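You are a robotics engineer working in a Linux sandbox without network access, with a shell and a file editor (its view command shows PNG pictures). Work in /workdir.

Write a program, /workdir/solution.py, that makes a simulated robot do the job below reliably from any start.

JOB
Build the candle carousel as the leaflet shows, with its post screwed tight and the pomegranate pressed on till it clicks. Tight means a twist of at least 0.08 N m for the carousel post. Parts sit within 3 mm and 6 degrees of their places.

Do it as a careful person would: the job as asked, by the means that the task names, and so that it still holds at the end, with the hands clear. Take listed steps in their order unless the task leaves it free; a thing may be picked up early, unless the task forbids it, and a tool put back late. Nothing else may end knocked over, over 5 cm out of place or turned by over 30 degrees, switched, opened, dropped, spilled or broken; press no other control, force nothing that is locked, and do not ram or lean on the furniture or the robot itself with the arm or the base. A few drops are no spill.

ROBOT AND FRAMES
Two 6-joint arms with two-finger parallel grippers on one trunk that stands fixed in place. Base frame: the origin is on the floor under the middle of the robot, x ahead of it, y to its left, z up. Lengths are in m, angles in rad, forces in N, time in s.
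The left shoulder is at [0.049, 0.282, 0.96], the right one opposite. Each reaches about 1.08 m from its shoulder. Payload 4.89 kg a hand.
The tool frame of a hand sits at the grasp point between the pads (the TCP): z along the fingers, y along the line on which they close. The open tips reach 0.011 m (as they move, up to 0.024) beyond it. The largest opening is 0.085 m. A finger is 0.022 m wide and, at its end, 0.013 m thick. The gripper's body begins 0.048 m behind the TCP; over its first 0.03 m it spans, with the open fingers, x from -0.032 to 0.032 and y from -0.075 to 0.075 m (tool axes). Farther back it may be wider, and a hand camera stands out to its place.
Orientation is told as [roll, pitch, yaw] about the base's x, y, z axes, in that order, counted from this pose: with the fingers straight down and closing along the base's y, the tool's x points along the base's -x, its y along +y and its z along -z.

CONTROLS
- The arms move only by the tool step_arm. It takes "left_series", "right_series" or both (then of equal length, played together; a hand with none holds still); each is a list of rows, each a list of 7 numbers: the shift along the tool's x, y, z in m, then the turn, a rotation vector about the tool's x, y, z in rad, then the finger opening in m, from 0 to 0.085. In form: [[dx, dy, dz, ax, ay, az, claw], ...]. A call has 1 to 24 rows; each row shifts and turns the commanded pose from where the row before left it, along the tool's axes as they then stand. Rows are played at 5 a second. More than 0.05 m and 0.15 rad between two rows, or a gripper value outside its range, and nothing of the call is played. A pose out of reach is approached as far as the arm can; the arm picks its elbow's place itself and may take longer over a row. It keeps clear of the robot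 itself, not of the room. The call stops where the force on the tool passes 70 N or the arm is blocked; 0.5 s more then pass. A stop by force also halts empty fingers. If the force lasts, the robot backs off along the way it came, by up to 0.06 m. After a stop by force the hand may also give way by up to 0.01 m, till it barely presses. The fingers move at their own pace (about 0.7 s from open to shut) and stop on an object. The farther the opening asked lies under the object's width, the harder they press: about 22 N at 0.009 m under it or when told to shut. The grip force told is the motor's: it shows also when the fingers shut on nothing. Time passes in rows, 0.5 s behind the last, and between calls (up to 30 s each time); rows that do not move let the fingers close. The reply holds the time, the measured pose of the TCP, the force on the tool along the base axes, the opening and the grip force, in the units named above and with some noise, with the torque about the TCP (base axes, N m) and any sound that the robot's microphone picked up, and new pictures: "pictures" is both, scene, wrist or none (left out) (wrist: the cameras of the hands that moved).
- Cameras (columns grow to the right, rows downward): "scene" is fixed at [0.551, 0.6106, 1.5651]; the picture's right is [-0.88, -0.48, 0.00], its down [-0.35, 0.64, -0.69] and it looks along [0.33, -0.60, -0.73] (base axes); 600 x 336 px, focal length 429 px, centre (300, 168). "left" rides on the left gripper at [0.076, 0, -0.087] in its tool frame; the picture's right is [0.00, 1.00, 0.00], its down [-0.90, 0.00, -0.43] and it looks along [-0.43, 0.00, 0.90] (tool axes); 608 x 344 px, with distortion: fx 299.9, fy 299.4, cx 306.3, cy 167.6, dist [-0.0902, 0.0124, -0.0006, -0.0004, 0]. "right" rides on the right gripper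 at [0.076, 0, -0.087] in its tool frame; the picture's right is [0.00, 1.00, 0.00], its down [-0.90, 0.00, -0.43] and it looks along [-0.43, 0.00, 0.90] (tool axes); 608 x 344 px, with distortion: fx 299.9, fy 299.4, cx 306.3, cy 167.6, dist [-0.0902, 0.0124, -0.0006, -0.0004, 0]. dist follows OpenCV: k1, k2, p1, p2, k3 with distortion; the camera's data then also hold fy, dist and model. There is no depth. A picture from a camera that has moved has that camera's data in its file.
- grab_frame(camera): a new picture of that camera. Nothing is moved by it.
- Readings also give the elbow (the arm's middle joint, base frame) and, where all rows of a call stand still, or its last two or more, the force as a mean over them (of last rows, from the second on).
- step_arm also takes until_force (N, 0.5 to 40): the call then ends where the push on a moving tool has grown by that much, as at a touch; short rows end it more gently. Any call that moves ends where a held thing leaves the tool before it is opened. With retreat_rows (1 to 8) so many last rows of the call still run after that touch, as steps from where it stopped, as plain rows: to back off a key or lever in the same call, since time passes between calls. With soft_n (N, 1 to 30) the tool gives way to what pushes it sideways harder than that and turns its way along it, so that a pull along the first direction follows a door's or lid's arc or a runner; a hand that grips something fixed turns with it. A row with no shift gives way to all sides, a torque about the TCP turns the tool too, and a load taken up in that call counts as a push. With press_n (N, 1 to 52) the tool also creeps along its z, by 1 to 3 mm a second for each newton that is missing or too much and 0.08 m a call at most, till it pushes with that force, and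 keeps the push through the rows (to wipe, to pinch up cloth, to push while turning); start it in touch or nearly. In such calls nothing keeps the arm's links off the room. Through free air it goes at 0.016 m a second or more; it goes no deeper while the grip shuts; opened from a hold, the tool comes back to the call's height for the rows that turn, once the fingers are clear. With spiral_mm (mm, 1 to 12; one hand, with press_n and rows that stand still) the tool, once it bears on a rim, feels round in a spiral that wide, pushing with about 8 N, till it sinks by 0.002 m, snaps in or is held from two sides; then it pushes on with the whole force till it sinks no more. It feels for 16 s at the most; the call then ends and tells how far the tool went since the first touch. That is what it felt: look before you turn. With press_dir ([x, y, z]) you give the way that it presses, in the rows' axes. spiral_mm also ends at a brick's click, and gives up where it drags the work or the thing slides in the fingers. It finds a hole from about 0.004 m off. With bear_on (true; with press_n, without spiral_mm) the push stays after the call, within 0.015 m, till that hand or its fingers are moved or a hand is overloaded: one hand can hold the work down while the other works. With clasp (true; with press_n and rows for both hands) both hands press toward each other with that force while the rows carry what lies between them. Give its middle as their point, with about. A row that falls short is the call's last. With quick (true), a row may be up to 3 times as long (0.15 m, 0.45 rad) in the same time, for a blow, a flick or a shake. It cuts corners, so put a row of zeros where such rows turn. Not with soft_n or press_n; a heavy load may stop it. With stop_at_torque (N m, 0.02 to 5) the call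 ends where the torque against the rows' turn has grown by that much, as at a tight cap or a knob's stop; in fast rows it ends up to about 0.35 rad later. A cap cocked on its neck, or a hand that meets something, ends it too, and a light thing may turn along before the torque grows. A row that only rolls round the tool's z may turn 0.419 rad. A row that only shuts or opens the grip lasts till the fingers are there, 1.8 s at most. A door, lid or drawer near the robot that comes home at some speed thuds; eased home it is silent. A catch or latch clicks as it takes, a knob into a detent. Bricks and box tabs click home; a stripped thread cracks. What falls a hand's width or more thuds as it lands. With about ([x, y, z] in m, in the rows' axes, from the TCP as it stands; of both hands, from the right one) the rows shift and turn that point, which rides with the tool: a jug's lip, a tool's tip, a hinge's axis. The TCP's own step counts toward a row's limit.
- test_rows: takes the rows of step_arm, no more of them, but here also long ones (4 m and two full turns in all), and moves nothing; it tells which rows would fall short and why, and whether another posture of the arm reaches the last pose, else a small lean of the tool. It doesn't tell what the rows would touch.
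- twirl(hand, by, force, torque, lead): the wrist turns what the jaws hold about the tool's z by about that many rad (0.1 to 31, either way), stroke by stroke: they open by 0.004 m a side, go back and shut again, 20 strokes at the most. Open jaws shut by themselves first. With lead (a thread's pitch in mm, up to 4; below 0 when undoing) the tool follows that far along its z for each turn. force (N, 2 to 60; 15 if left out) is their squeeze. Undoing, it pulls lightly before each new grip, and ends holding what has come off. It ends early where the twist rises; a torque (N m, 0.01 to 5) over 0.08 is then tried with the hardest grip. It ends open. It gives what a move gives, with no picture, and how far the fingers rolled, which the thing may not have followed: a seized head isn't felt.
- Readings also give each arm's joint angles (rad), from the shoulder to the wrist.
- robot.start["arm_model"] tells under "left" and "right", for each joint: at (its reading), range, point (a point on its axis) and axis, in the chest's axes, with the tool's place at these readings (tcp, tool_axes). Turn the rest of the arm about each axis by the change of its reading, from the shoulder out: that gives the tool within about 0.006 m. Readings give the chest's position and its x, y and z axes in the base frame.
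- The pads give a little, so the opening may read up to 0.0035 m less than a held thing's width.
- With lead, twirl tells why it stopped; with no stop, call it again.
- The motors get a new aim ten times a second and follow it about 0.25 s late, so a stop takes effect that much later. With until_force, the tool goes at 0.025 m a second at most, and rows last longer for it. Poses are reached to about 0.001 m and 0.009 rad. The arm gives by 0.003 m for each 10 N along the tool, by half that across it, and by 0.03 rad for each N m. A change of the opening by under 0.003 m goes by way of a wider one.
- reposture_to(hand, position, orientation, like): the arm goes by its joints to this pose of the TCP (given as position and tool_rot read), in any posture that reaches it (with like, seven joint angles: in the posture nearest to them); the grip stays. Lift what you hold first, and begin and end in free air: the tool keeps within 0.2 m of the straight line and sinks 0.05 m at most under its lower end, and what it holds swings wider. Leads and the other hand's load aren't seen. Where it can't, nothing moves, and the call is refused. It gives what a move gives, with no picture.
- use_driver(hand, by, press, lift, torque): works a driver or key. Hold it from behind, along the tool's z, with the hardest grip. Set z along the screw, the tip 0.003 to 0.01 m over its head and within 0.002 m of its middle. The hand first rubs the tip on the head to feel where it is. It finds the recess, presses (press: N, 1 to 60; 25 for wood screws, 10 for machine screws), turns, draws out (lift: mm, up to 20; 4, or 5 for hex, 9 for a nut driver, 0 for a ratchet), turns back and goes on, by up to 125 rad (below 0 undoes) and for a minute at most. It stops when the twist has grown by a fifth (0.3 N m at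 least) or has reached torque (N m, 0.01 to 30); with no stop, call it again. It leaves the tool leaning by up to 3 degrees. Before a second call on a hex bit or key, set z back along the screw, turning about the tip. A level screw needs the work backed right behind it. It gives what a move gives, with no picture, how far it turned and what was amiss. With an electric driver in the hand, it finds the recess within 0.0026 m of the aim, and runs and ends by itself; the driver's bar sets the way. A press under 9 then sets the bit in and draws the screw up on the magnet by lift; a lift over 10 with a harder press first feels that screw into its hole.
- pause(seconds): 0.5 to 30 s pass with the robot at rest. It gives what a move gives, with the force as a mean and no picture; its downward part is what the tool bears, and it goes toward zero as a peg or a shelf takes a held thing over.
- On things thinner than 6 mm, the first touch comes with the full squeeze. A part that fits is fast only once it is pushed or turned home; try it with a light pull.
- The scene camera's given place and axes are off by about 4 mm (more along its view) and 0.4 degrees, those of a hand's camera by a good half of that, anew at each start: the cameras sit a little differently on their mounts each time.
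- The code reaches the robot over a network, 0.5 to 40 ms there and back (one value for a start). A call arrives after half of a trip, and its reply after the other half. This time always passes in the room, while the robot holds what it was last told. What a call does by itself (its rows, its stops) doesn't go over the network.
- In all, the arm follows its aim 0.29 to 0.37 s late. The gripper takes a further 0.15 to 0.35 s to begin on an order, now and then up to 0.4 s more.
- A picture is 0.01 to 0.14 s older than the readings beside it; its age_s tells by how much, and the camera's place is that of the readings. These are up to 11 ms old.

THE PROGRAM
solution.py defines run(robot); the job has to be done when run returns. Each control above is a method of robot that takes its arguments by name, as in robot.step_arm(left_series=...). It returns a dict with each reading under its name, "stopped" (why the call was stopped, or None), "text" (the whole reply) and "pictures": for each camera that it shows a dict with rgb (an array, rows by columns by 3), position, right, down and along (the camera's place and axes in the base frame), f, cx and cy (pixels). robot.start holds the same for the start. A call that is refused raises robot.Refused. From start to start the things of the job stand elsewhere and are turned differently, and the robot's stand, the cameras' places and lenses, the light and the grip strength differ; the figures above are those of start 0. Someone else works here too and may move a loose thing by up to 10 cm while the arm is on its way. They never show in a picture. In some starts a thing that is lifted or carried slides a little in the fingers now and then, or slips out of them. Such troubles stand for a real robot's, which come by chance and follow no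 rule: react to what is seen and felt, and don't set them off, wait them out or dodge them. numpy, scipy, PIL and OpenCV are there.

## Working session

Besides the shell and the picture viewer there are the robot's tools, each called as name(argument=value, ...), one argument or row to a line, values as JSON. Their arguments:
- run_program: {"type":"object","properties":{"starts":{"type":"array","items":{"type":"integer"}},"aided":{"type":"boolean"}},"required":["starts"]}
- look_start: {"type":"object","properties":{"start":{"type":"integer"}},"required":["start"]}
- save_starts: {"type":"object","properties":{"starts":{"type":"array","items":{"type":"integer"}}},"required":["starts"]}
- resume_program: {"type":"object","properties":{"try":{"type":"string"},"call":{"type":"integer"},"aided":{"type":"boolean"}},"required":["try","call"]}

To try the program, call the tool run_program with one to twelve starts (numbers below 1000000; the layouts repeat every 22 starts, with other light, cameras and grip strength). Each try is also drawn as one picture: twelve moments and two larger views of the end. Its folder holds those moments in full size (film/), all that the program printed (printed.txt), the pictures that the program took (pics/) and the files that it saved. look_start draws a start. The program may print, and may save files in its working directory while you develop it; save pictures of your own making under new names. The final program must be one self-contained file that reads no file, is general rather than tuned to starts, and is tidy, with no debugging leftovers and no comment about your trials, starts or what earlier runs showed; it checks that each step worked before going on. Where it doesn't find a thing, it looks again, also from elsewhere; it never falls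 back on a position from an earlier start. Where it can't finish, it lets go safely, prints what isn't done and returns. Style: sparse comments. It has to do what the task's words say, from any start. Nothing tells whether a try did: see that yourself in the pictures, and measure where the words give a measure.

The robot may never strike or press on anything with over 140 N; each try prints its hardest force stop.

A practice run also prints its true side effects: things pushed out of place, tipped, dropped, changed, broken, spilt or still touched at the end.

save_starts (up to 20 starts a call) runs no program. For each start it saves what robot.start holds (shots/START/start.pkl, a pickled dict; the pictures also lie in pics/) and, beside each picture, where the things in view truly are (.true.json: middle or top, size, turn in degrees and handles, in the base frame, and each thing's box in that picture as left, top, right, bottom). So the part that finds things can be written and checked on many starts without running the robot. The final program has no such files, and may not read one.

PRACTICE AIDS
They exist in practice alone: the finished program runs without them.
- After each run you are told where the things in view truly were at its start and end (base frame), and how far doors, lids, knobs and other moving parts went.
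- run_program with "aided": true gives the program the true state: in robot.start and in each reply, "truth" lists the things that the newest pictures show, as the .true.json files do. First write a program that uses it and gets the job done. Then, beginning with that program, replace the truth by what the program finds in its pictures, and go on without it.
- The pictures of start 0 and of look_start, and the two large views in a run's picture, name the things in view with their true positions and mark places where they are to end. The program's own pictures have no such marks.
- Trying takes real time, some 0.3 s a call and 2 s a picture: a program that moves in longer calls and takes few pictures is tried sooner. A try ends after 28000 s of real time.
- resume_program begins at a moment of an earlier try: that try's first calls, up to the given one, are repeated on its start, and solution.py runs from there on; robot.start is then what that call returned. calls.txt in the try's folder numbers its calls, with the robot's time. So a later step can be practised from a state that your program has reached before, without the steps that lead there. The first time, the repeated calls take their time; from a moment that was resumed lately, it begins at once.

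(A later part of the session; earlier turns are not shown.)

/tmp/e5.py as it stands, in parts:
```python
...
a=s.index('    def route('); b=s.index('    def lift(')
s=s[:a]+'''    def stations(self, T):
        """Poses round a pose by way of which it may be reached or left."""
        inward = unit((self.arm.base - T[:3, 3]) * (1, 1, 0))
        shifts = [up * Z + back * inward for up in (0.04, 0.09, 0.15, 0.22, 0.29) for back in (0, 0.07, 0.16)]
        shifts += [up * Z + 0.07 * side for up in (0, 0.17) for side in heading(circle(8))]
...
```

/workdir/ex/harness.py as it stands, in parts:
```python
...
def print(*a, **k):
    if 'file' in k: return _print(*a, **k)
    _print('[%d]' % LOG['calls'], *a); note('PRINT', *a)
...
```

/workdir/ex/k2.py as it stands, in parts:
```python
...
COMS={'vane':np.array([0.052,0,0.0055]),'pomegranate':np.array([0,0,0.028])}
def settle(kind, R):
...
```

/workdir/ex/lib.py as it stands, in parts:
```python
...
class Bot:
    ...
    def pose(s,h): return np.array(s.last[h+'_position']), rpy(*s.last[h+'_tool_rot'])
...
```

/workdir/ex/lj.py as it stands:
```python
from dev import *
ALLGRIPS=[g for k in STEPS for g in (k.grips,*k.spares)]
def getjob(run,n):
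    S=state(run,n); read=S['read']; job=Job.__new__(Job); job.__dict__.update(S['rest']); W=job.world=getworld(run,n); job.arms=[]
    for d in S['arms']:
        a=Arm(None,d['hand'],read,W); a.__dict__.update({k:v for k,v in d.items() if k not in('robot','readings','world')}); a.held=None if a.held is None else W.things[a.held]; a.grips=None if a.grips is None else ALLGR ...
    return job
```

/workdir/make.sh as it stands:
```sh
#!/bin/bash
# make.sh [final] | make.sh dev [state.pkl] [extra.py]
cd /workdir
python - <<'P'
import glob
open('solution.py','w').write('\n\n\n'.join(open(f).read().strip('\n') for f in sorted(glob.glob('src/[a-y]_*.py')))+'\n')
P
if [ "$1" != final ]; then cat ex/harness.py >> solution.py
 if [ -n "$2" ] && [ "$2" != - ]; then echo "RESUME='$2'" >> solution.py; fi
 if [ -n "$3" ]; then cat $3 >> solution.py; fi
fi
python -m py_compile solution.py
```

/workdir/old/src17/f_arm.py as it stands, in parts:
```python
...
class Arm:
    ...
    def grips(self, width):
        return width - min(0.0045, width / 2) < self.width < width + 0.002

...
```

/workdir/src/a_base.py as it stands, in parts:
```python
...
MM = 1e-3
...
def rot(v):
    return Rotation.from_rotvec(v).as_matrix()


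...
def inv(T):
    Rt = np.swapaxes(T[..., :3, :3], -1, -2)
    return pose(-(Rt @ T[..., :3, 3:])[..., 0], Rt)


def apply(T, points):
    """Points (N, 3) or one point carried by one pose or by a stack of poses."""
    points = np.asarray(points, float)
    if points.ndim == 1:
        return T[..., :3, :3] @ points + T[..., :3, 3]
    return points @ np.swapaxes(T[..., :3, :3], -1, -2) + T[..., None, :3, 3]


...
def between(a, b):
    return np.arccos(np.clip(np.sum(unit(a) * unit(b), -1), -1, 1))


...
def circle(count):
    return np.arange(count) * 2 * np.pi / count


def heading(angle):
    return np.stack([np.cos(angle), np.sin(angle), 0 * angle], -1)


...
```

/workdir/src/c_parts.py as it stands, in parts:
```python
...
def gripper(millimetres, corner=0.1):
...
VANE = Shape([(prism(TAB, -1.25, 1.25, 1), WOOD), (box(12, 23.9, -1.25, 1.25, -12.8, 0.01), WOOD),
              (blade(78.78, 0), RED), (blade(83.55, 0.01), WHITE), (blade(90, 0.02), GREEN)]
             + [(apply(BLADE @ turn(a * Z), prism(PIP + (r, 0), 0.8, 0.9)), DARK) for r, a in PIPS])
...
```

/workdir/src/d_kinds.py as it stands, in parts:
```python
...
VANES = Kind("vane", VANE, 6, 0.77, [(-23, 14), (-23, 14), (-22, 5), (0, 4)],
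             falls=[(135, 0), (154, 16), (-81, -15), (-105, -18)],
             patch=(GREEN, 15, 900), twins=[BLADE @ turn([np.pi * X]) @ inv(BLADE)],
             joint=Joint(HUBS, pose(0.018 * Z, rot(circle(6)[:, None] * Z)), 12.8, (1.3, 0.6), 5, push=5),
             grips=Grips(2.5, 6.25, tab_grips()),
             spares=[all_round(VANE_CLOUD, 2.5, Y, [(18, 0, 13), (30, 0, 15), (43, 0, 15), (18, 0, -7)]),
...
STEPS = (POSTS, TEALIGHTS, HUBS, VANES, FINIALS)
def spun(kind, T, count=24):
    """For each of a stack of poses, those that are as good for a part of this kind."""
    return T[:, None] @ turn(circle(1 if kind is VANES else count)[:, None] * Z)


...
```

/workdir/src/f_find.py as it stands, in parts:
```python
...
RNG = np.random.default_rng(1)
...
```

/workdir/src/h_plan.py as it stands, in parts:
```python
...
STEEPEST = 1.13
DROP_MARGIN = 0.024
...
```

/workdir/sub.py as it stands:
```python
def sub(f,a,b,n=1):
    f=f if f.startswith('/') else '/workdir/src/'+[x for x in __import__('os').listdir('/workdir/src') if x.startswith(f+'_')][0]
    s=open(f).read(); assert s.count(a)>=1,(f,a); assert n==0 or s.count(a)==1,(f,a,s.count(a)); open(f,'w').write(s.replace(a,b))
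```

```bash
cd /workdir; cat runs/032_start117/notes.txt | cut -c1-200 | head -150
```

```text
[221] lay_down vane
[223] PRINT a vane slipped out of the fingers
[223] look_around ['vane'] 1
[226]   found vane [0.818 0.336 0.748] tilt 26 merit 1.09
[226] take vane [0.818 0.336 0.748] tilt 26 left set 0 grip 36 pitch 0 skew 0.0 lean 26
[227]   refit vane True offset 1.3 tilt 28
[233]   load 0.92 0.93 mm [0.3 0.4 0.6] deg [-0.2  0.5  0. ]
[234]   load 0.92 0.93 mm [-0.1  0.1  0.1] deg [-0.2 -0.2  0.1]
[234]   track hub True 0.90 n 141 mm [ 0.5 -0.6  0.5] deg [ -0.2   0.6 -13.2]
[235]   load 0.90 0.91 mm [ 0.1  0.1 -0.2] deg [-0.2  0.1 -0. ]
[236]   load 0.93 0.92 mm [0.1 0.1 0.4] deg [-0.2  0.3 -0. ]
[236]   track hub True 0.91 n 98 mm [-0.1 -0.1 -0.3] deg [0.1 0.2 0.2]
[237]   load 0.88 0.89 mm [-0.2  0.1 -0.2] deg [-0.1 -0.4  0. ]
[243]   insert vane True calls 6 end mm [-0.1 -0.1 -1.2] deg [-0.   0.1 -0.3]
[245]   track hub True 0.82 n 25 mm [-0.6 -0.6 -0.3] deg [-0.  -0.3  1.8]
[245]   sits vane True 0.92 n 270 mm [ 1.6 -1.8 -3. ] deg [-0.1  3.1 -1.5]
[245] take pomegranate [ 0.851 -0.307  0.765] tilt 0 right set 0 grip 4 pitch 0 skew 0.0 lean 0
[249]   refit pomegranate True offset 0.1 tilt 0
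[256]   load 0.76 0.80 0.78 0.76 mm [0.2 0.1 0. ] deg [-0. -0.  0.]
[257]   load 0.82 0.81 0.79 0.83 mm [-0.  0. -0.] deg [-0. -0.  0.]
[257]   track hub True 0.67 n 61 mm [0.7 0.7 0.2] deg [ 0.   0.7 -0.9]
[258]   load 0.79 0.79 0.81 0.81 mm [-0.  0. -0.] deg [-0. -0.  0.]
[264] heard: snap
[264]   insert pomegranate True calls 6 end mm [-0.5 -0.1 -0.1] deg [-0.2 -0.2 -0.2]
[266]   track hub True 0.73 n 25 mm [ 0.   0.2 -0.2] deg [-0.2 -1.1  1.2]
[266]   sits pomegranate True 0.83 n 41 mm [-0.1  0.2 -0.7] deg [-0.3 -0.4 -1. ]
[267]   track hub False 0.60 n 9 mm [0. 0. 0.] deg [0. 0. 0.]
[267]   sits vane False 0.02 n 3 mm [ 0.2  0.3 -0.3] deg [-0.4  0.5 -0.8]
[268]   track hub True 0.69 n 28 mm [ 0.2 -0.5 -0. ] deg [0.1 0.6 0.5]
[268]   sits vane False 0.01 n 1 mm [ 0.4 -0.6  0.5] deg [-0.2  0.1  2.4]
[269]   track hub True 0.79 n 36 mm [-0.5 -0.2  0. ] deg [ 0.  -0.1 -3.1]
[269]   sits vane False 0.03 n 8 mm [-1.8 -0.2 -0. ] deg [ 0.3 -0.2 -1.5]
[269]   refit vane False offset 0.0 tilt 4
[269] PRINT a vane doesn't sit in its place
[269] look_around ['vane'] 1
[272]   found vane [0.611 0.256 0.747] tilt 108 merit 0.88
[272] take vane [0.611 0.256 0.747] tilt 108 left set 2 grip 54 pitch 145 skew 0.0 lean 32
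[274]   refit vane True offset 55.6 tilt 73
[274] take vane [0.609 0.255 0.746] tilt 73 left set 2 grip 0 pitch 0 skew 0.0 lean 17
[275]   refit vane True offset 56.3 tilt 109
[275] take vane [0.611 0.255 0.748] tilt 109 left set 2 grip 54 pitch 145 skew 0.0 lean 32
[276]   refit vane True offset 1.6 tilt 108
[281] lay_down vane
[285]   refit vane False offset 0.0 tilt 64
[285] look_around ['vane'] 1
[286]   found vane [0.702 0.294 0.753] tilt 82 merit 0.92
[286] take vane [0.702 0.294 0.753] tilt 82 left set 2 grip 55 pitch 123 skew 0.0 lean 55
[287]   refit vane True offset 1.1 tilt 81
[293] lay_down vane
[297]   refit vane False offset 0.0 tilt 61
[297] look_around ['vane'] 1
[298]   found vane [0.679 0.296 0.749] tilt 27 merit 1.03
[298] take vane [0.679 0.296 0.749] tilt 27 left set 0 grip 36 pitch 0 skew 0.0 lean 27
[299]   refit vane True offset 1.0 tilt 28
[309]   load 0.91 0.90 mm [0.1 0.4 0.6] deg [-0.2 -0.   0. ]
[310]   load 0.88 0.88 mm [-0.   0.1 -0.5] deg [-0.2 -0.2 -0. ]
[310]   track hub True 0.81 n 93 mm [-0.2  0.3  0.1] deg [-1.6  0.8  2.6]
[311]   load 0.87 0.89 mm [-0.1  0.2  0.2] deg [-0.2 -0.2 -0. ]
[312]   insert vane False calls 1 end mm [-0.4  0.8 37.1] deg [-0.5 -0.3  0.4]
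[313] PRINT the vane didn't go in
[314]   load 0.90 0.91 mm [ 0.1  0.  -0.2] deg [-0.2  0.   0. ]
[315]   load 0.88 0.87 mm [0.1 0.  0.3] deg [-0.2  0.2 -0. ]
[315]   track hub True 0.79 n 72 mm [ 0.2 -0.1  0.2] deg [ 1.2 -0.5 -1.8]
[316]   load 0.87 0.88 mm [-0.   0.2 -0.2] deg [-0.2 -0.1 -0. ]
[317]   insert vane False calls 1 end mm [ 0.6  1.2 33. ] deg [-0.2  0.   0.2]
[318] PRINT the vane didn't go in
[318] lay_down vane
[322]   refit vane True offset 23.0 tilt 27
[322] take vane [0.723 0.29  0.749] tilt 27 left set 0 grip 36 pitch 0 skew 0.0 lean 27
[323]   refit vane True offset 1.8 tilt 28
[330]   load 0.87 0.88 mm [0.1 0.5 0.6] deg [-0.2  0.3  0. ]
[331]   load 0.91 0.91 mm [0.1 0.  0. ] deg [-0.2  0.1  0. ]
[331]   track hub True 0.80 n 78 mm [-0.2 -0.3 -0.1] deg [-0.1  0.5  1.4]
[332]   load 0.90 0.90 mm [-0.2  0.1  0.2] deg [-0.2 -0.3 -0. ]
[333]   insert vane False calls 1 end mm [ 0.8 -0.7 29.6] deg [-0.3  0.3  0.1]
[334] PRINT the vane didn't go in
[335]   load 0.89 0.90 mm [0.  0.1 0.1] deg [-0.2  0.1 -0. ]
[336]   load 0.90 0.90 mm [ 0.1  0.  -0.1] deg [-0.2  0.2  0. ]
[336]   track hub True 0.82 n 76 mm [-0.4 -0.3 -0.1] deg [-0.5  0.1 -1.2]
[337]   load 0.91 0.91 mm [-0.1  0.   0. ] deg [-0.1 -0.2 -0. ]
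[340]   insert vane True calls 3 end mm [ 0.6 -0.2 -1.1] deg [-0.2  0.   0.1]
[342]   track hub True 0.71 n 23 mm [ 0.   0.4 -0.2] deg [ 1.  -1.1  4.5]
[342]   sits vane False 0.33 n 87 mm [ 1.3 -1.  -4. ] deg [-2.7 10.6  5.6]
[343]   track hub True 0.82 n 41 mm [ 0.4 -0.   0. ] deg [-0.5 -0.6 -3.1]
[343]   sits vane True 0.88 n 214 mm [ 1.1 -1.  -1.7] deg [ 0.5  3.9 -0.5]
[344]   track hub True 0.71 n 18 mm [-0.1 -0.2 -0. ] deg [0.4 0.3 1.1]
[344]   sits vane False 0.01 n 1 mm [0.2 0.8 0.4] deg [ 0.1  0.9 -2.8]
[345]   track hub True 0.86 n 43 mm [0.4 0.6 0.1] deg [ 0.1 -0.2 -0.8]
[345]   sits vane False 0.06 n 16 mm [-0.5 -1.4  0.1] deg [1.1 0.2 0.9]
[346]   track hub True 0.82 n 27 mm [-0.3 -0.2 -0. ] deg [-0.2 -0.   3.8]
[346]   sits vane False 0.01 n 1 mm [-0.5 -1.2 -0.5] deg [ 0.  -0.3 -1.7]
[346]   refit vane False offset 0.0 tilt 4
[346] PRINT a vane doesn't sit in its place
[346] look_around ['vane'] 1
[347]   found vane [ 0.657 -0.22   0.744] tilt 25 merit 0.89
[347] take vane [ 0.657 -0.22   0.744] tilt 25 left set 0 grip 37 pitch 0 skew 0.2 lean 14
[348]   refit vane True offset 1.1 tilt 24
[356]   load 0.89 0.89 mm [ 0.3  0.6 -0.2] deg [-0.2  1.   0.1]
[357]   load 0.89 0.91 mm [0. 0. 0.] deg [-0.2  0.  -0. ]
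[357]   track hub True 0.92 n 102 mm [-0.   0.1  0.6] deg [-1.9  1.3 -4. ]
[358]   load 0.84 0.86 mm [-0.   0.5 -0.5] deg [-0.2 -0.3 -0. ]
[363]   insert vane True calls 5 end mm [-0.4  0.6 -1. ] deg [-0.   0.1  0.2]
[365]   track hub True 0.68 n 20 mm [ 1.1  0.2 -0.6] deg [ 1.8 -1.4  0.6]
[365]   sits vane True 0.93 n 275 mm [ 0.8 -0.3 -0.6] deg [-1.5 -0.2 -0.2]
[366]   track hub True 0.80 n 15 mm [-0.4 -0.1 -0. ] deg [0.3 0.2 0.1]
[366]   sits vane False 0.00 n 0 mm [-0.7  1.  -0. ] deg [ 0.4  1.7 -1.1]
[367]   track hub True 0.82 n 36 mm [-0.2 -0.   0. ] deg [0.2 0.2 1. ]
[367]   sits vane False 0.03 n 7 mm [-1.4  0.7  0.2] deg [-0.   0.7  2.6]
[368]   track hub True 0.85 n 23 mm [0.3 0.4 0. ] deg [-0.  -0.3  0.2]
[368]   sits vane False 0.04 n 8 mm [-1.   0.5  0.5] deg [-0.2  0.8 -1.8]
[368]   refit vane False offset 0.0 tilt 3
[368] PRINT a vane doesn't sit in its place
[368] look_around ['vane'] 1
[371]   found vane [ 0.809 -0.189  0.757] tilt 4 merit 1.01
[371] take vane [ 0.809 -0.189  0.757] tilt 4 right set 0 grip 36 pitch 0 skew 0.0 lean 4
[372]   refit vane True offset 4.9 tilt 3
[372] take vane [ 0.81  -0.187  0.761] tilt 3 right set 0 grip 36 pitch 0 skew 0.0 lean 3
[373]   refit vane True offset 1.0 tilt 4
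[380]   load 0.93 0.93 mm [ 0.2  0.3 -0.3] deg [-0.1  0.   0.1]
[381]   load 0.90 0.90 mm [0.  0.1 0.3] deg [-0.1  0.1  0. ]
[381]   track hub True 0.85 n 95 mm [ 0.2 -0.6  0.3] deg [-0.5  0.6 -2.2]
[382]   load 0.90 0.91 mm [ 0.1 -0.3  0.7] deg [ 0.   0.5 -0.1]
[385]   insert vane True calls 3 end mm [ 0.1  0.2 -0.9] deg [-0.3  0.2  0.3]
[387]   track hub True 0.80 n 19 mm [-0.8  0.6 -0.3] deg [ 0.3 -0.4 -0.1]
[387]   sits vane True 0.88 n 250 mm [ 0.9  0.7 -0.5] deg [-1.1 -0.3  1.1]
[388]   track hub True 0.83 n 20 mm [0.2 0.1 0. ] deg [ 0.1 -0.  -1.4]
[388]   sits vane False 0.08 n 13 mm [ 0.2 -0.9  0.9] deg [-0.   1.4 -1.2]
[389]   track hub True 0.77 n 32 mm [ 0.1 -0.1 -0. ] deg [ 0.1 -0.3  2.8]
[389]   sits vane False 0.06 n 14 mm [-1.8  1.5 -0.7] deg [ 2.2  0.7 -1.5]
[390]   track hub True 0.78 n 33 mm [-0.3 -0.1  0.1] deg [-0.   0.3 -1.1]
[390]   sits vane False 0.04 n 11 mm [ 2.1  0.7 -0. ] deg [3.5 1.9 0. ]
[390]   refit vane False offset 0.0 tilt 4
[390] PRINT a vane doesn't sit in its place
[390] look_around ['vane'] 1
[413] look_around ['vane'] 0
[442] PRINT no vane was found
[442] look_around ['vane'] 0
[466] PRINT no vane was found
[466] look_around ['vane'] 0
[489] PRINT no vane was found
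[490] PRINT Not done: vane.
[490] PRINT cpu 113 s, time 1369.7
```

View /workdir/runs/032_start117/film.png

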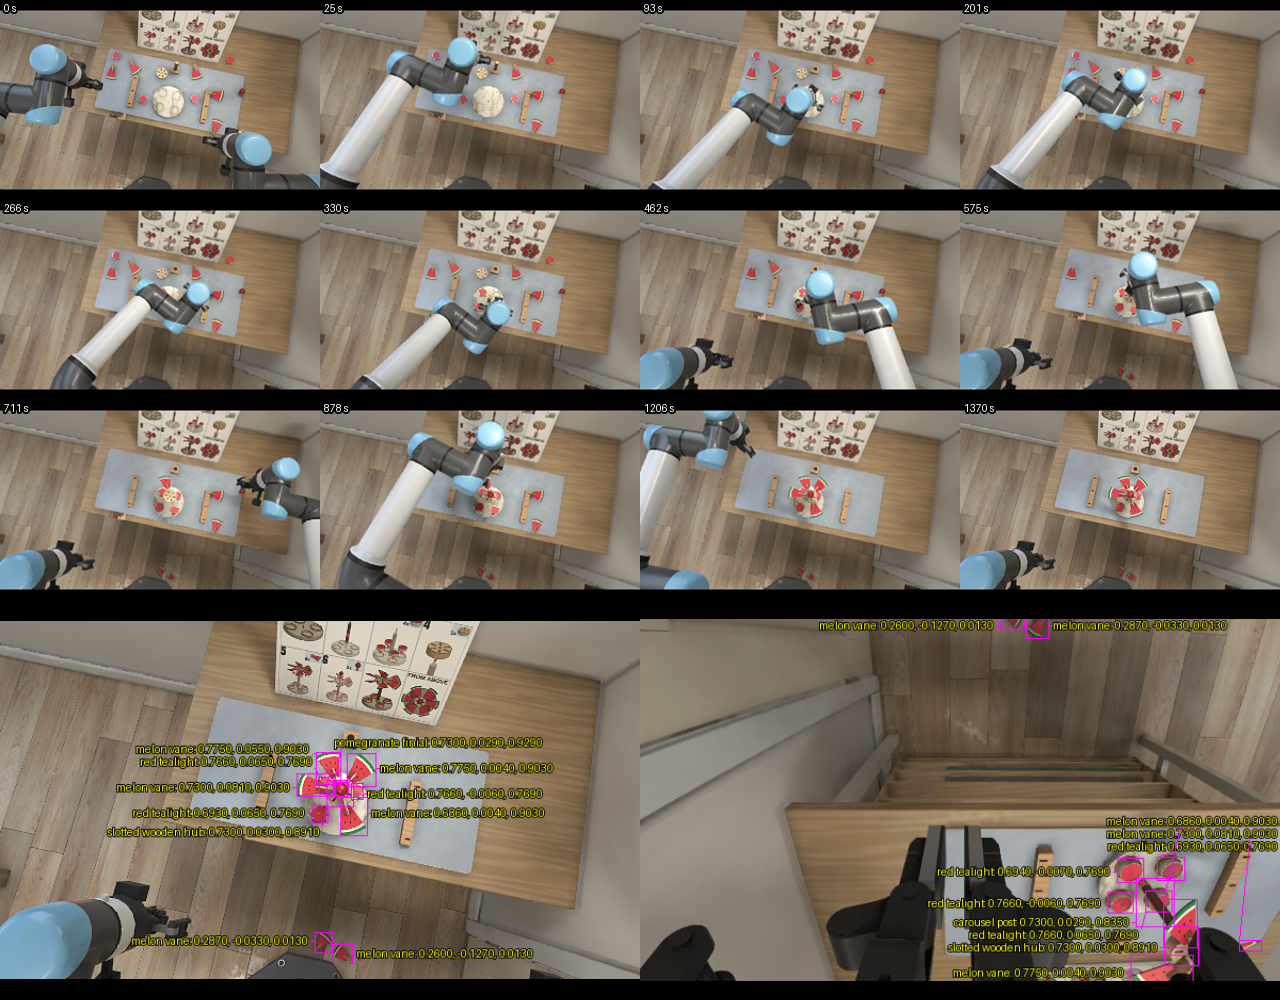

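```bash
cd /workdir; ./make.sh dev -; cd ex; cat > k3.py <<'E'
from lj import *
exec(open('k2.py').read().split('for kind in STEPS')[0])
for run,n in (('031_start117',221),('031_start117',236),('031_start117',248),('031_start119',227),('032_start117',281),('032_start117',293)):
    job=getjob(run,n)
    arm=[a for a in job.arms if a.held][0]; thing=arm.held; claw=arm.grips.width+DROP_MARGIN
    corners,centre=apply(thing.held,thing.shape.corners),apply(thing.held,thing.shape.centre)
    rests=np.vstack(spun(thing.kind,pose(R=thing.kind.rests))@inv(thing.held)); R=rests[rests[:,2,2].argmin(),:3,:3]
    both=np.vstack([corners,gripper(round(claw/MM)).corners])
    tips=np.multiply.outer(np.linspace(0,1.5,31),heading(circle(36))).reshape(-1,3)
    L=rot(tips)@R
    h=L[:,2]@centre-(L[:,2]@both.T).min(1); h0=R[2]@centre-(R[2]@corners.T).min()
    print(run,n,'rest height %.0f'%(h0*1000))
    for w in (0,25,50,100):
        cost=np.linalg.norm(tips,axis=1)+w*np.abs(h-h0)+100*(between(L[:,:,2],-Z)>STEEPEST)
        k=cost.argmin(); P=L[k]@thing.held[:3,:3]; e=Rotation.from_matrix(P).as_euler('xyz',degrees=True)
        print('   w',w,'lean %.0f topple %.0f height %.0f drop %.0f roll %.0f pitch %.0f -> %.0f'%(np.degrees(between(L[k,:,2],-Z)),np.degrees(np.linalg.norm(tips[k])),h[k]*1000,1000*((L[k,2]@corners.T).min()-(L[k,2]@both.T).min()),e[0],e[1],np.degrees(between(-settle(thing.kind,P),Z))))
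for R in VANES.lies: print(np.round(Rotation.from_matrix(R).as_euler('xyz',degrees=True)), 1000*(R[2]@VANE.centre-(R[2]@VANE.corners.T).min()))
for roll in range(-110,-10,10):
    print(roll,' '.join('%3.0f'%(1000*(R[2]@COMS['vane']-(R[2]@VANE.corners.T).min())) for R in Rotation.from_euler('xy',[(roll,p) for p in range(-30,31,5)],degrees=True).as_matrix()))
E
timeout 300 python k3.py
```

```text
031_start117 221 rest height 9
   w 0 lean 63 topple 23 height 44 drop 23 roll -47 pitch 17 -> 27
   w 25 lean 53 topple 34 height 25 drop 2 roll -58 pitch 12 -> 26
   w 50 lean 50 topple 46 height 17 drop 0 roll -66 pitch -4 -> 26
   w 100 lean 50 topple 46 height 17 drop 0 roll -66 pitch -4 -> 26
031_start117 236 rest height 9
   w 0 lean 64 topple 20 height 49 drop 26 roll -38 pitch 29 -> 27
   w 25 lean 53 topple 32 height 27 drop 2 roll -56 pitch 17 -> 26
   w 50 lean 54 topple 52 height 17 drop 0 roll -71 pitch -6 -> 27
   w 100 lean 54 topple 52 height 17 drop 0 roll -71 pitch -6 -> 27
031_start117 248 rest height 9
   w 0 lean 64 topple 20 height 49 drop 26 roll -38 pitch 29 -> 27
   w 25 lean 53 topple 32 height 27 drop 2 roll -56 pitch 17 -> 26
   w 50 lean 54 topple 52 height 17 drop 0 roll -71 pitch -6 -> 27
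   w 100 lean 54 topple 52 height 17 drop 0 roll -71 pitch -6 -> 27
031_start119 227 rest height 13
   w 0 lean 64 topple 29 height 41 drop 25 roll -51 pitch 4 -> 26
   w 25 lean 49 topple 43 height 15 drop 0 roll -63 pitch -10 -> 26
   w 50 lean 49 topple 43 height 15 drop 0 roll -63 pitch -10 -> 26
   w 100 lean 49 topple 43 height 15 drop 0 roll -63 pitch -10 -> 26
032_start117 281 rest height 9
   w 0 lean 63 topple 23 height 44 drop 23 roll -47 pitch 17 -> 27
   w 25 lean 52 topple 37 height 22 drop 2 roll -60 pitch 5 -> 27
   w 50 lean 50 topple 46 height 17 drop 0 roll -66 pitch -4 -> 26
   w 100 lean 50 topple 46 height 17 drop 0 roll -66 pitch -4 -> 26
032_start117 293 rest height 9
   w 0 lean 64 topple 20 height 49 drop 26 roll -38 pitch 29 -> 27
   w 25 lean 53 topple 32 height 27 drop 2 roll -56 pitch 17 -> 26
   w 50 lean 54 topple 52 height 17 drop 0 roll -71 pitch -6 -> 27
   w 100 lean 54 topple 52 height 17 drop 0 roll -71 pitch -6 -> 27
[-23.  14.   0.] 9.395092958133397
[-23.  14.   0.] 9.395092958133397
[-22.   5.   0.] 13.252508246568901
[0. 4. 0.] 14.469649985795323
[135.   0.   0.] 12.480434687942562
[154.  16.   0.] 13.097251219892271
[-81. -15.  -0.] 14.188289025150851
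[-105.  -18.    0.] 16.129178663504344
-110  24  21  18  18  21  24  27  30  33  35  37  39  41
-100  23  20  16  17  21  24  27  30  33  35  37  39  40
-90  21  18  16  16  20  23  26  29  31  34  36  38  39
-80  24  21  18  15  18  21  24  27  30  32  34  36  38
-70  26  24  21  18  15  18  21  24  27  29  32  34  35
-60  29  26  23  20  17  15  18  21  24  26  29  31  32
-50  31  28  26  23  19  16  14  17  20  22  25  27  29
-40  33  30  28  25  22  18  15  13  16  18  21  23  25
-30  34  32  29  26  23  20  16  14  11  14  17  19  22
-20  35  33  30  27  24  21  18  15  12  12  15  18  21
```

```bash
cd /workdir; python - <<'E'
from sub import sub
sub('h', 'topples + 25 * falls, kind="stable"', 'topples + RNG.uniform(5, 30) * falls, kind="stable"')
E
cat src/b_shape.py src/e_vision.py
```

```text
# ---------------------------------------------------------------- shapes (given in mm)

NONE, RED, GREEN, WHITE, WOOD, BRASS, WALNUT, METAL, MIRROR, TIN, DARK, MAT, BLACK, OTHER = range(14)


def prism(outline, low, high, axis=2):
    outline = np.asarray(outline, float)
    return np.vstack([np.insert(outline, axis, level, axis=1) for level in (low, high)]) * MM


def box(x0, x1, y0, y1, z0, z1):
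    return prism([(x0, y0), (x1, y0), (x1, y1), (x0, y1)], z0, z1)


def lathe(*profile, sides=32):
    a = circle(sides)
    grow = 1 + (np.pi / sides) ** 2 / 3
    return np.vstack([np.c_[grow * r * np.cos(a), grow * r * np.sin(a), np.full(sides, z)]
                      for r, z in profile]) * MM


class Shape:
    """Convex solids, each given as (corners, colour) or as (corners, colour, solid it is a hole in)."""

    def __init__(self, solids):
        self.solids = solids
        self.colour = np.array([s[1] for s in solids])
        self.holes = [(k, s[2]) for k, s in enumerate(solids) if len(s) > 2]
        self.corners = np.vstack([s[0] for s in solids])
        planes, ends, sides, self.first = [], [], [], []
        seen = 0
        for solid in solids:
            hull = ConvexHull(solid[0])
            _, keep, face = np.unique(hull.equations.round(6) + 0.0, axis=0, return_index=True, return_inverse=True)
            face = face.ravel() + len(planes)
            self.first.append(len(planes))
            planes += list(hull.equations[keep])
            i, k = np.nonzero(face[:, None] < face[hull.neighbors])
            ends.append(np.c_[hull.simplices[i, (k + 1) % 3], hull.simplices[i, (k + 2) % 3]] + seen)
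            sides.append(np.c_[face[i], face[hull.neighbors[i, k]]])
            seen += len(solid[0])
        self.planes, self.ends, self.sides = np.array(planes), np.vstack(ends), np.vstack(sides)
        normals = self.planes[self.sides, :3]
        self.sharp = between(normals[:, 0], normals[:, 1]) > 0.6
        self.centre = (self.corners.min(0) + self.corners.max(0)) / 2
        self.radius = np.linalg.norm(self.corners - self.centre, axis=1).max()

    def distance(self, points):
        """A lower bound of each point's distance from the shape, negative inside."""
        each = np.maximum.reduceat(points @ self.planes[:, :3].T + self.planes[:, 3], self.first, axis=-1)
        for hole, solid in self.holes:
            each[..., solid] = np.maximum(each[..., solid], -each[..., hole])
            each[..., hole] = np.inf
        return each.min(-1)

    def clearance(self, T, tree, cap):
        """The least distance of a tree's points from the shape at each of a stack of poses, up to `cap`."""
        least, back = np.full(len(T), cap), inv(T)[:, :3].astype(np.float32)
        for (corners, _, *parent), planes in zip(self.solids, np.split(self.planes, self.first[1:])):
            if parent:
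                continue
            low, high = corners.min(0), corners.max(0)
            reach = np.linalg.norm(corners - (low + high) / 2, axis=1).max() + cap
            pairs = cKDTree(apply(T, (low + high) / 2)).sparse_distance_matrix(tree, reach, output_type="ndarray")
            index = pairs["i"]
            local = np.einsum("nij,nj->ni", back[index, :, :3], tree.data[pairs["j"]]) + back[index, :, 3]
            near = ((local > low - cap) & (local < high + cap)).all(1)
            np.minimum.at(least, index[near], (local[near] @ planes[:, :3].T + planes[:, 3]).max(1))
        return least

    def cloud(self, spacing):
        """Points on the shape, about `spacing` apart, corners and edges first."""
        a, b = self.corners[self.ends.T]
        steps = np.ceil(2 * np.linalg.norm(b - a, axis=1) / spacing).astype(int)
        points = [self.corners] + [np.linspace(p, q, n + 1) for p, q, n in zip(a, b, steps)]
        for corners, *_ in self.solids:
            for p, q, r in corners[ConvexHull(corners).simplices]:
                steps = int(max(np.linalg.norm(q - p), np.linalg.norm(r - p)) * 2 / spacing) + 2
                points.append(np.linspace(p, np.linspace(q, r, steps), steps).reshape(-1, 3))
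        points = np.vstack(points)
        points = points[np.unique(np.floor(points / spacing), axis=0, return_index=True)[1]]
        return points[np.abs(self.distance(points)) < 0.3 * MM]

    def samples(self, count):
        """Points, normals and colours on the visible faces, equally many of each colour."""
        rng, found = np.random.default_rng(0), []
        for corners, colour, *parent in self.solids:
            if parent and colour != DARK:
                continue
            hull = ConvexHull(corners)
            a, b, c = corners[hull.simplices].transpose(1, 0, 2)
            area = np.linalg.norm(np.cross(b - a, c - a), axis=1)
            face = rng.choice(len(area), int(area.sum() / MM ** 2 / 4), p=area / area.sum())
            points = np.einsum("nk,nkj->nj", rng.dirichlet((1, 1, 1), len(face)), corners[hull.simplices[face]])
            normals = hull.equations[face, :3]
            depth = self.distance(points - 0.003 * MM * normals)
            seen = depth > 0.005 * MM if parent else np.abs(depth + 0.003 * MM) < 0.002 * MM
            found.append(np.c_[points, normals, np.full(len(face), colour)][seen])
        found = rng.permutation(np.vstack(found))
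        found = np.vstack([found[found[:, 6] == colour][:count] for colour in set(self.colour)])
        return found[:, :3], found[:, 3:6], found[:, 6].astype(int)

    def cast(self, origin, rays):
        """Distance and colour of what each ray meets first."""
        slope = (rays @ self.planes[:, :3].T).astype(np.float32)
        slope[np.abs(slope) < 1e-9] = 1e-9
        t = -(self.planes[:, :3] @ origin + self.planes[:, 3]).astype(np.float32) / slope
        enter = np.maximum.reduceat(np.where(slope < 0, t, -np.inf), self.first, axis=1)
        leave = np.minimum.reduceat(np.where(slope > 0, t, np.inf), self.first, axis=1)
        colour = np.tile(self.colour, (len(rays), 1))
        for hole, solid in self.holes:
            inside = (enter[:, hole] <= enter[:, solid]) & (enter[:, solid] < leave[:, hole])
            enter[inside, solid] = leave[inside, hole]
            colour[inside, solid] = self.colour[hole]
            enter[:, hole] = np.inf
        enter[(enter >= leave) | (enter < 0)] = np.inf
        nearest, every = enter.argmin(1), np.arange(len(rays))
        distance = enter[every, nearest]
        return distance, np.where(np.isfinite(distance), colour[every, nearest], NONE)

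    def outline(self, origin, spacing):
        """Points along the creases and the silhouette, as corner pairs and fractions."""
        front = (self.planes[:, :3] @ origin + self.planes[:, 3] > 0)[self.sides]
        ends = self.ends[(front[:, 0] != front[:, 1]) | (front[:, 0] & self.sharp)]
        length = np.linalg.norm(self.corners[ends[:, 0]] - self.corners[ends[:, 1]], axis=1)
        total = np.cumsum(length)
        marks = np.arange(spacing / 2, total[-1], spacing)
        edge = np.searchsorted(total, marks)
        return ends[edge], (1 - (total[edge] - marks) / length[edge])[:, None]


# ---------------------------------------------------------------- pictures

EDGE_NOISE = 0.5
SWELL = 0.7


def ramp(v, low, high):
    return np.clip((v - low) / (high - low), 0, 1)


def colour_maps(rgb):
    """How well each pixel suits each colour class, from 0 to 1."""
    log = np.log(cv2.GaussianBlur(rgb, (0, 0), 0.6) + 4)
    a, b = log[..., 0] - log[..., 1], log[..., 1] - log[..., 2]
    light, warm = log.max(-1), a + b
    plain = ramp(np.abs(a), 0.2, 0.1) * ramp(np.abs(b), 0.24, 0.14)
    maps = np.ones((OTHER + 1,) + a.shape, np.float32)
    maps[RED] = ramp(a - 1.2 * np.maximum(b, 0), 0.17, 0.42) * ramp(a, 0.22, 0.4)
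    maps[GREEN] = ramp(-a, 0.08, 0.25) * ramp(b, -0.02, 0.12)
    maps[WHITE] = ramp(np.abs(a), 0.22, 0.1) * ramp(b, 0.33, 0.2) * ramp(b, -0.06, 0.02) * ramp(light, 4.0, 4.5)
    maps[BRASS] = ramp(b - np.clip(a, 0.05, 0.26), 0.13, 0.28) * ramp(a, -0.12, -0.02)
    maps[WOOD] = ramp(warm, 0.13, 0.27) * ramp(a, 0.0, 0.08) * ramp(b, 0.03, 0.12) * ramp(a - b, 0.3, 0.15)
    maps[WALNUT] = ramp(a, 0.14, 0.26) * ramp(b, 0.03, 0.15) * ramp(a - b, 0.42, 0.25) * ramp(light, 5.05, 4.75)
    maps[METAL] = plain
    maps[MIRROR] = maps[TIN] = 1 - np.maximum(maps[RED], maps[GREEN])
    maps[MAT] = ramp(warm, 0.16, 0.06) * ramp(warm, -0.35, -0.25) * ramp(np.abs(a), 0.22, 0.14) * ramp(light, 3.9, 4.4)
    around = cv2.morphologyEx(light, cv2.MORPH_CLOSE, np.ones((13, 13), np.uint8))
    maps[DARK] = ramp(around - light, 0.1, 0.35)
    maps[BLACK] = ramp(light, 4.8, 4.3)
    return maps


class View:
    """A picture with its camera; `cover` lists (shape, pose) of what may stand in front."""

    def __init__(self, picture, T, cover=()):
        self.rgb = np.asarray(picture["rgb"], np.float32)
        self.T = T
        self.focal = np.array([picture["f"], picture.get("fy", picture["f"])])
        self.middle = np.array([picture["cx"], picture["cy"]]) + PIXEL
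        self.lens = np.array(picture.get("dist", np.zeros(5)), float)
        self.size = np.array(self.rgb.shape[1::-1])
        self.maps = colour_maps(self.rgb)
        self.cover = []
        self.block(*cover)

    def block(self, *cover):
        self.cover += cover
        pixels = np.stack(np.meshgrid(*(np.arange(2, n, 4) for n in self.size)), -1)
        hidden = self.covered(self.rays(pixels.reshape(-1, 2)), np.full(pixels.size // 2, np.inf))
        hidden = cv2.dilate(hidden.reshape(pixels.shape[:2]).astype(np.uint8), np.ones((3, 3), np.uint8))
        self.clear = cv2.resize(hidden, tuple(self.size), interpolation=cv2.INTER_NEAREST) == 0

    @property
    def eye(self):
        return self.T[:3, 3]

    def distort(self, q):
        k1, k2, p1, p2, k3 = self.lens
        x, y = q[..., 0], q[..., 1]
        r = np.minimum(x * x + y * y, 2.5)
        return np.stack([x * k + 2 * p1 * x * y + p2 * (r + 2 * x * x),
                         y * k + p1 * (r + 2 * y * y) + 2 * p2 * x * y], -1)

    def project(self, points):
        q = (points - self.eye) @ self.T[:3, :3]
        return self.distort(np.clip(q[..., :2] / np.maximum(q[..., 2:], 1e-4), -3, 3)) * self.focal + self.middle

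    def rays(self, pixels):
        goal = (np.asarray(pixels, float) - self.middle) / self.focal
        q = goal.copy()
        for _ in range(6):
            q += goal - self.distort(q)
        return unit(np.concatenate([q, np.ones(q.shape[:-1] + (1,))], -1)) @ self.T[:3, :3].T

    def onto(self, pixels, height):
        rays = self.rays(pixels)
        return self.eye + rays * (height - self.eye[2]) / np.minimum(rays[..., 2:], -1e-3)

    def inside(self, pixels, margin=0):
        return ((pixels >= margin) & (pixels <= self.size - 1 - margin)).all(-1)

    def sample(self, pixels):
        flat = pixels.reshape(-1, 2).T[::-1]
        planes = [map_coordinates(self.rgb[..., c], flat, order=1, mode="nearest") for c in range(3)]
        return np.stack(planes, -1).reshape(pixels.shape[:-1] + (3,))

    def cell(self, pixels):
        u, v = np.moveaxis(np.clip(pixels + 0.5, 0, self.size - 1).astype(int), -1, 0)
        return v, u

    def shows(self, pixels):
        return self.inside(pixels) & self.clear[self.cell(pixels)]

    def suits(self, colour, pixels):
        return self.maps[(colour, *self.cell(pixels))]

    def cast(self, shape, T, rays):
        return shape.cast(apply(inv(T), self.eye), rays @ T[:3, :3])

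    def covered(self, rays, distance, cover=()):
        hidden = np.zeros(len(rays), bool)
        for shape, T in [*self.cover, *cover]:
            to = apply(T, shape.centre) - self.eye
            near = ~hidden & (np.linalg.norm(np.cross(rays, to), axis=1) < shape.radius)
            if near.any():
                hidden[near] = self.cast(shape, T, rays[near])[0] < distance[near]
        return hidden


def match_edges(view, shape, T, reach, cover=(), swell=0.0, step=4.0):
    """Pairs the visible edges of a shape with the edges found within `reach` pixels of them."""
    origin = apply(inv(T), view.eye)
    ends, t = shape.outline(origin, step * np.linalg.norm(origin - shape.centre) / view.focal[0])
    a, b = shape.corners[ends[:, 0]], shape.corners[ends[:, 1]]
    points = a + t * (b - a)
    at = view.project(apply(T, points))
    along = view.project(apply(T, points + 1e-4 * unit(b - a))) - at
    distance = np.linalg.norm(points - origin, axis=1)
    keep = view.inside(at, 3) & (np.linalg.norm(along, axis=1) * distance > 2.5e-5 * view.focal[0])
    ends, t, points, at, along, distance = (v[keep] for v in (ends, t, points, at, unit(along), distance))
    if not len(at):
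        return None
    normal = along[:, ::-1] * (1, -1)
    probes = view.rays(at[:, None] + normal[:, None] * np.array([-2, -0.15, 0.15, 2])[:, None]).reshape(-1, 3)
    depth, colour = (v.reshape(-1, 4) for v in view.cast(shape, T, probes))
    colour[colour == MIRROR] = NONE
    beyond = depth[:, 1:3] - distance[:, None]
    keep = (beyond.max(1) > -3 * MM) & (np.abs(beyond).min(1) < 10 * MM)
    keep &= (colour[:, 0] == colour[:, 1]) & (colour[:, 2] == colour[:, 3]) & (colour != OTHER).all(1)
    keep &= (colour[:, 1] != colour[:, 2])
    keep &= ~view.covered(probes, np.repeat(distance, 4), cover).reshape(-1, 4).any(1)
    if keep.sum() < 3:
        return None
    ends, t, points, at, along, normal, colour = (v[keep] for v in (ends, t, points, at, along, normal, colour))

    outward = 1.0 * (colour[:, 2] == NONE) - (colour[:, 1] == NONE)
    at = at + normal * outward[:, None] * swell
    offsets = np.arange(-reach - 2, reach + 2.1, 0.5)
    line = at[:, None] + normal[:, None] * offsets[:, None]
    profile = sum(view.sample(line + k * along[:, None]) for k in (-1, 0, 1)) / 3
    change = np.linalg.norm(profile[:, 6:-2] - profile[:, 2:-6], axis=-1)
    one, other = colour[:, 1:2], colour[:, 2:3]
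    score = change / (change + 12)
    for own, facing, beside in ((one, other, line[:, :-8]), (other, one, line[:, 8:])):
        fits = np.where(own == NONE, 1 - 0.7 * view.suits(facing, beside), view.suits(own, beside))
        score = score * (0.1 + 0.9 * fits)
    peak = (change >= np.roll(change, 1, 1)) & (change >= np.roll(change, -1, 1))
    peak[:, [0, -1]] = False
    offsets = offsets[4:-4]
    best = np.clip((peak * score * np.exp(-0.5 * (offsets / reach) ** 2)).argmax(1), 1, len(offsets) - 2)
    every = np.arange(len(at))
    left, top, right = (change[every, best + k] for k in (-1, 0, 1))
    shift = offsets[best] + 0.5 * np.clip((right - left) / np.maximum(2 * (2 * top - left - right), 1e-3), -1, 1)
    return dict(view=view, ends=ends, t=t, points=points, normal=normal, found=at + normal * shift[:, None],
                weight=(peak * score)[every, best], outward=outward)


def misfit(match, points):
    return ((match["view"].project(points) - match["found"]) * match["normal"]).sum(-1)


def spread(shift, tilt, axes=np.eye(3)):
    """Covariance of a pose from its standard deviations along and about some axes."""
    R = np.kron(np.eye(2), axes)
    return R @ np.diag(np.r_[np.ones(3) * shift, np.ones(3) * tilt] ** 2) @ R.T


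def fit(shape, T, views, cover, doubt, reaches=(6, 4, 2.5, 2, 2)):
    """Lays a shape's edges on those in the pictures; gives the pose and the share and number of points found.

    Blur and reflections let a silhouette swell or shrink, so that is fitted too."""
    anchor, prior, swell = T, np.linalg.inv(block_diag(doubt, SWELL ** 2)), 0.0
    for reach in reaches:
        matches = [m for m in (match_edges(view, shape, T, reach, cover, swell) for view in views) if m]
        if not matches:
            return T, 0.0, 0
        centre = apply(T, shape.centre)
        r, J = [], []
        for m in matches:
            points = apply(T, m["points"])
            error = misfit(m, points)
            slope = np.stack([misfit(m, points + 1e-5 * e) - error for e in (X, Y, Z)], 1) / 1e-5
            r.append(error + swell * m["outward"])
            J.append(np.c_[slope, np.cross(points - centre, slope), m["outward"]])
        r, J, weight = np.concatenate(r), np.vstack(J), np.concatenate([m["weight"] for m in matches])
        off = np.r_[centre - apply(anchor, shape.centre), rotvec(T[:3, :3] @ anchor[:3, :3].T), swell]
        step = np.zeros(7)
        for _ in range(5):
            w = weight / (1 + ((r + J @ step) / (reach / 4)) ** 2) / EDGE_NOISE ** 2
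            step = -np.linalg.solve((J.T * w) @ J + prior, (J.T * w) @ r + prior @ off)
        T, swell = nudge(T, centre, step[:6]), swell + step[6]
    likely = 0.5 + 0.5 * MM * views[0].focal[0] / min(np.linalg.norm(view.eye - centre) for view in views)
    found = ramp(weight, 0.08, 0.3) * ramp(np.abs(r + J @ step), 1.2, 0.5) * ramp(abs(swell), 2 * likely, likely)
    return T, found.sum() / (len(found) + 2), found.sum()
```

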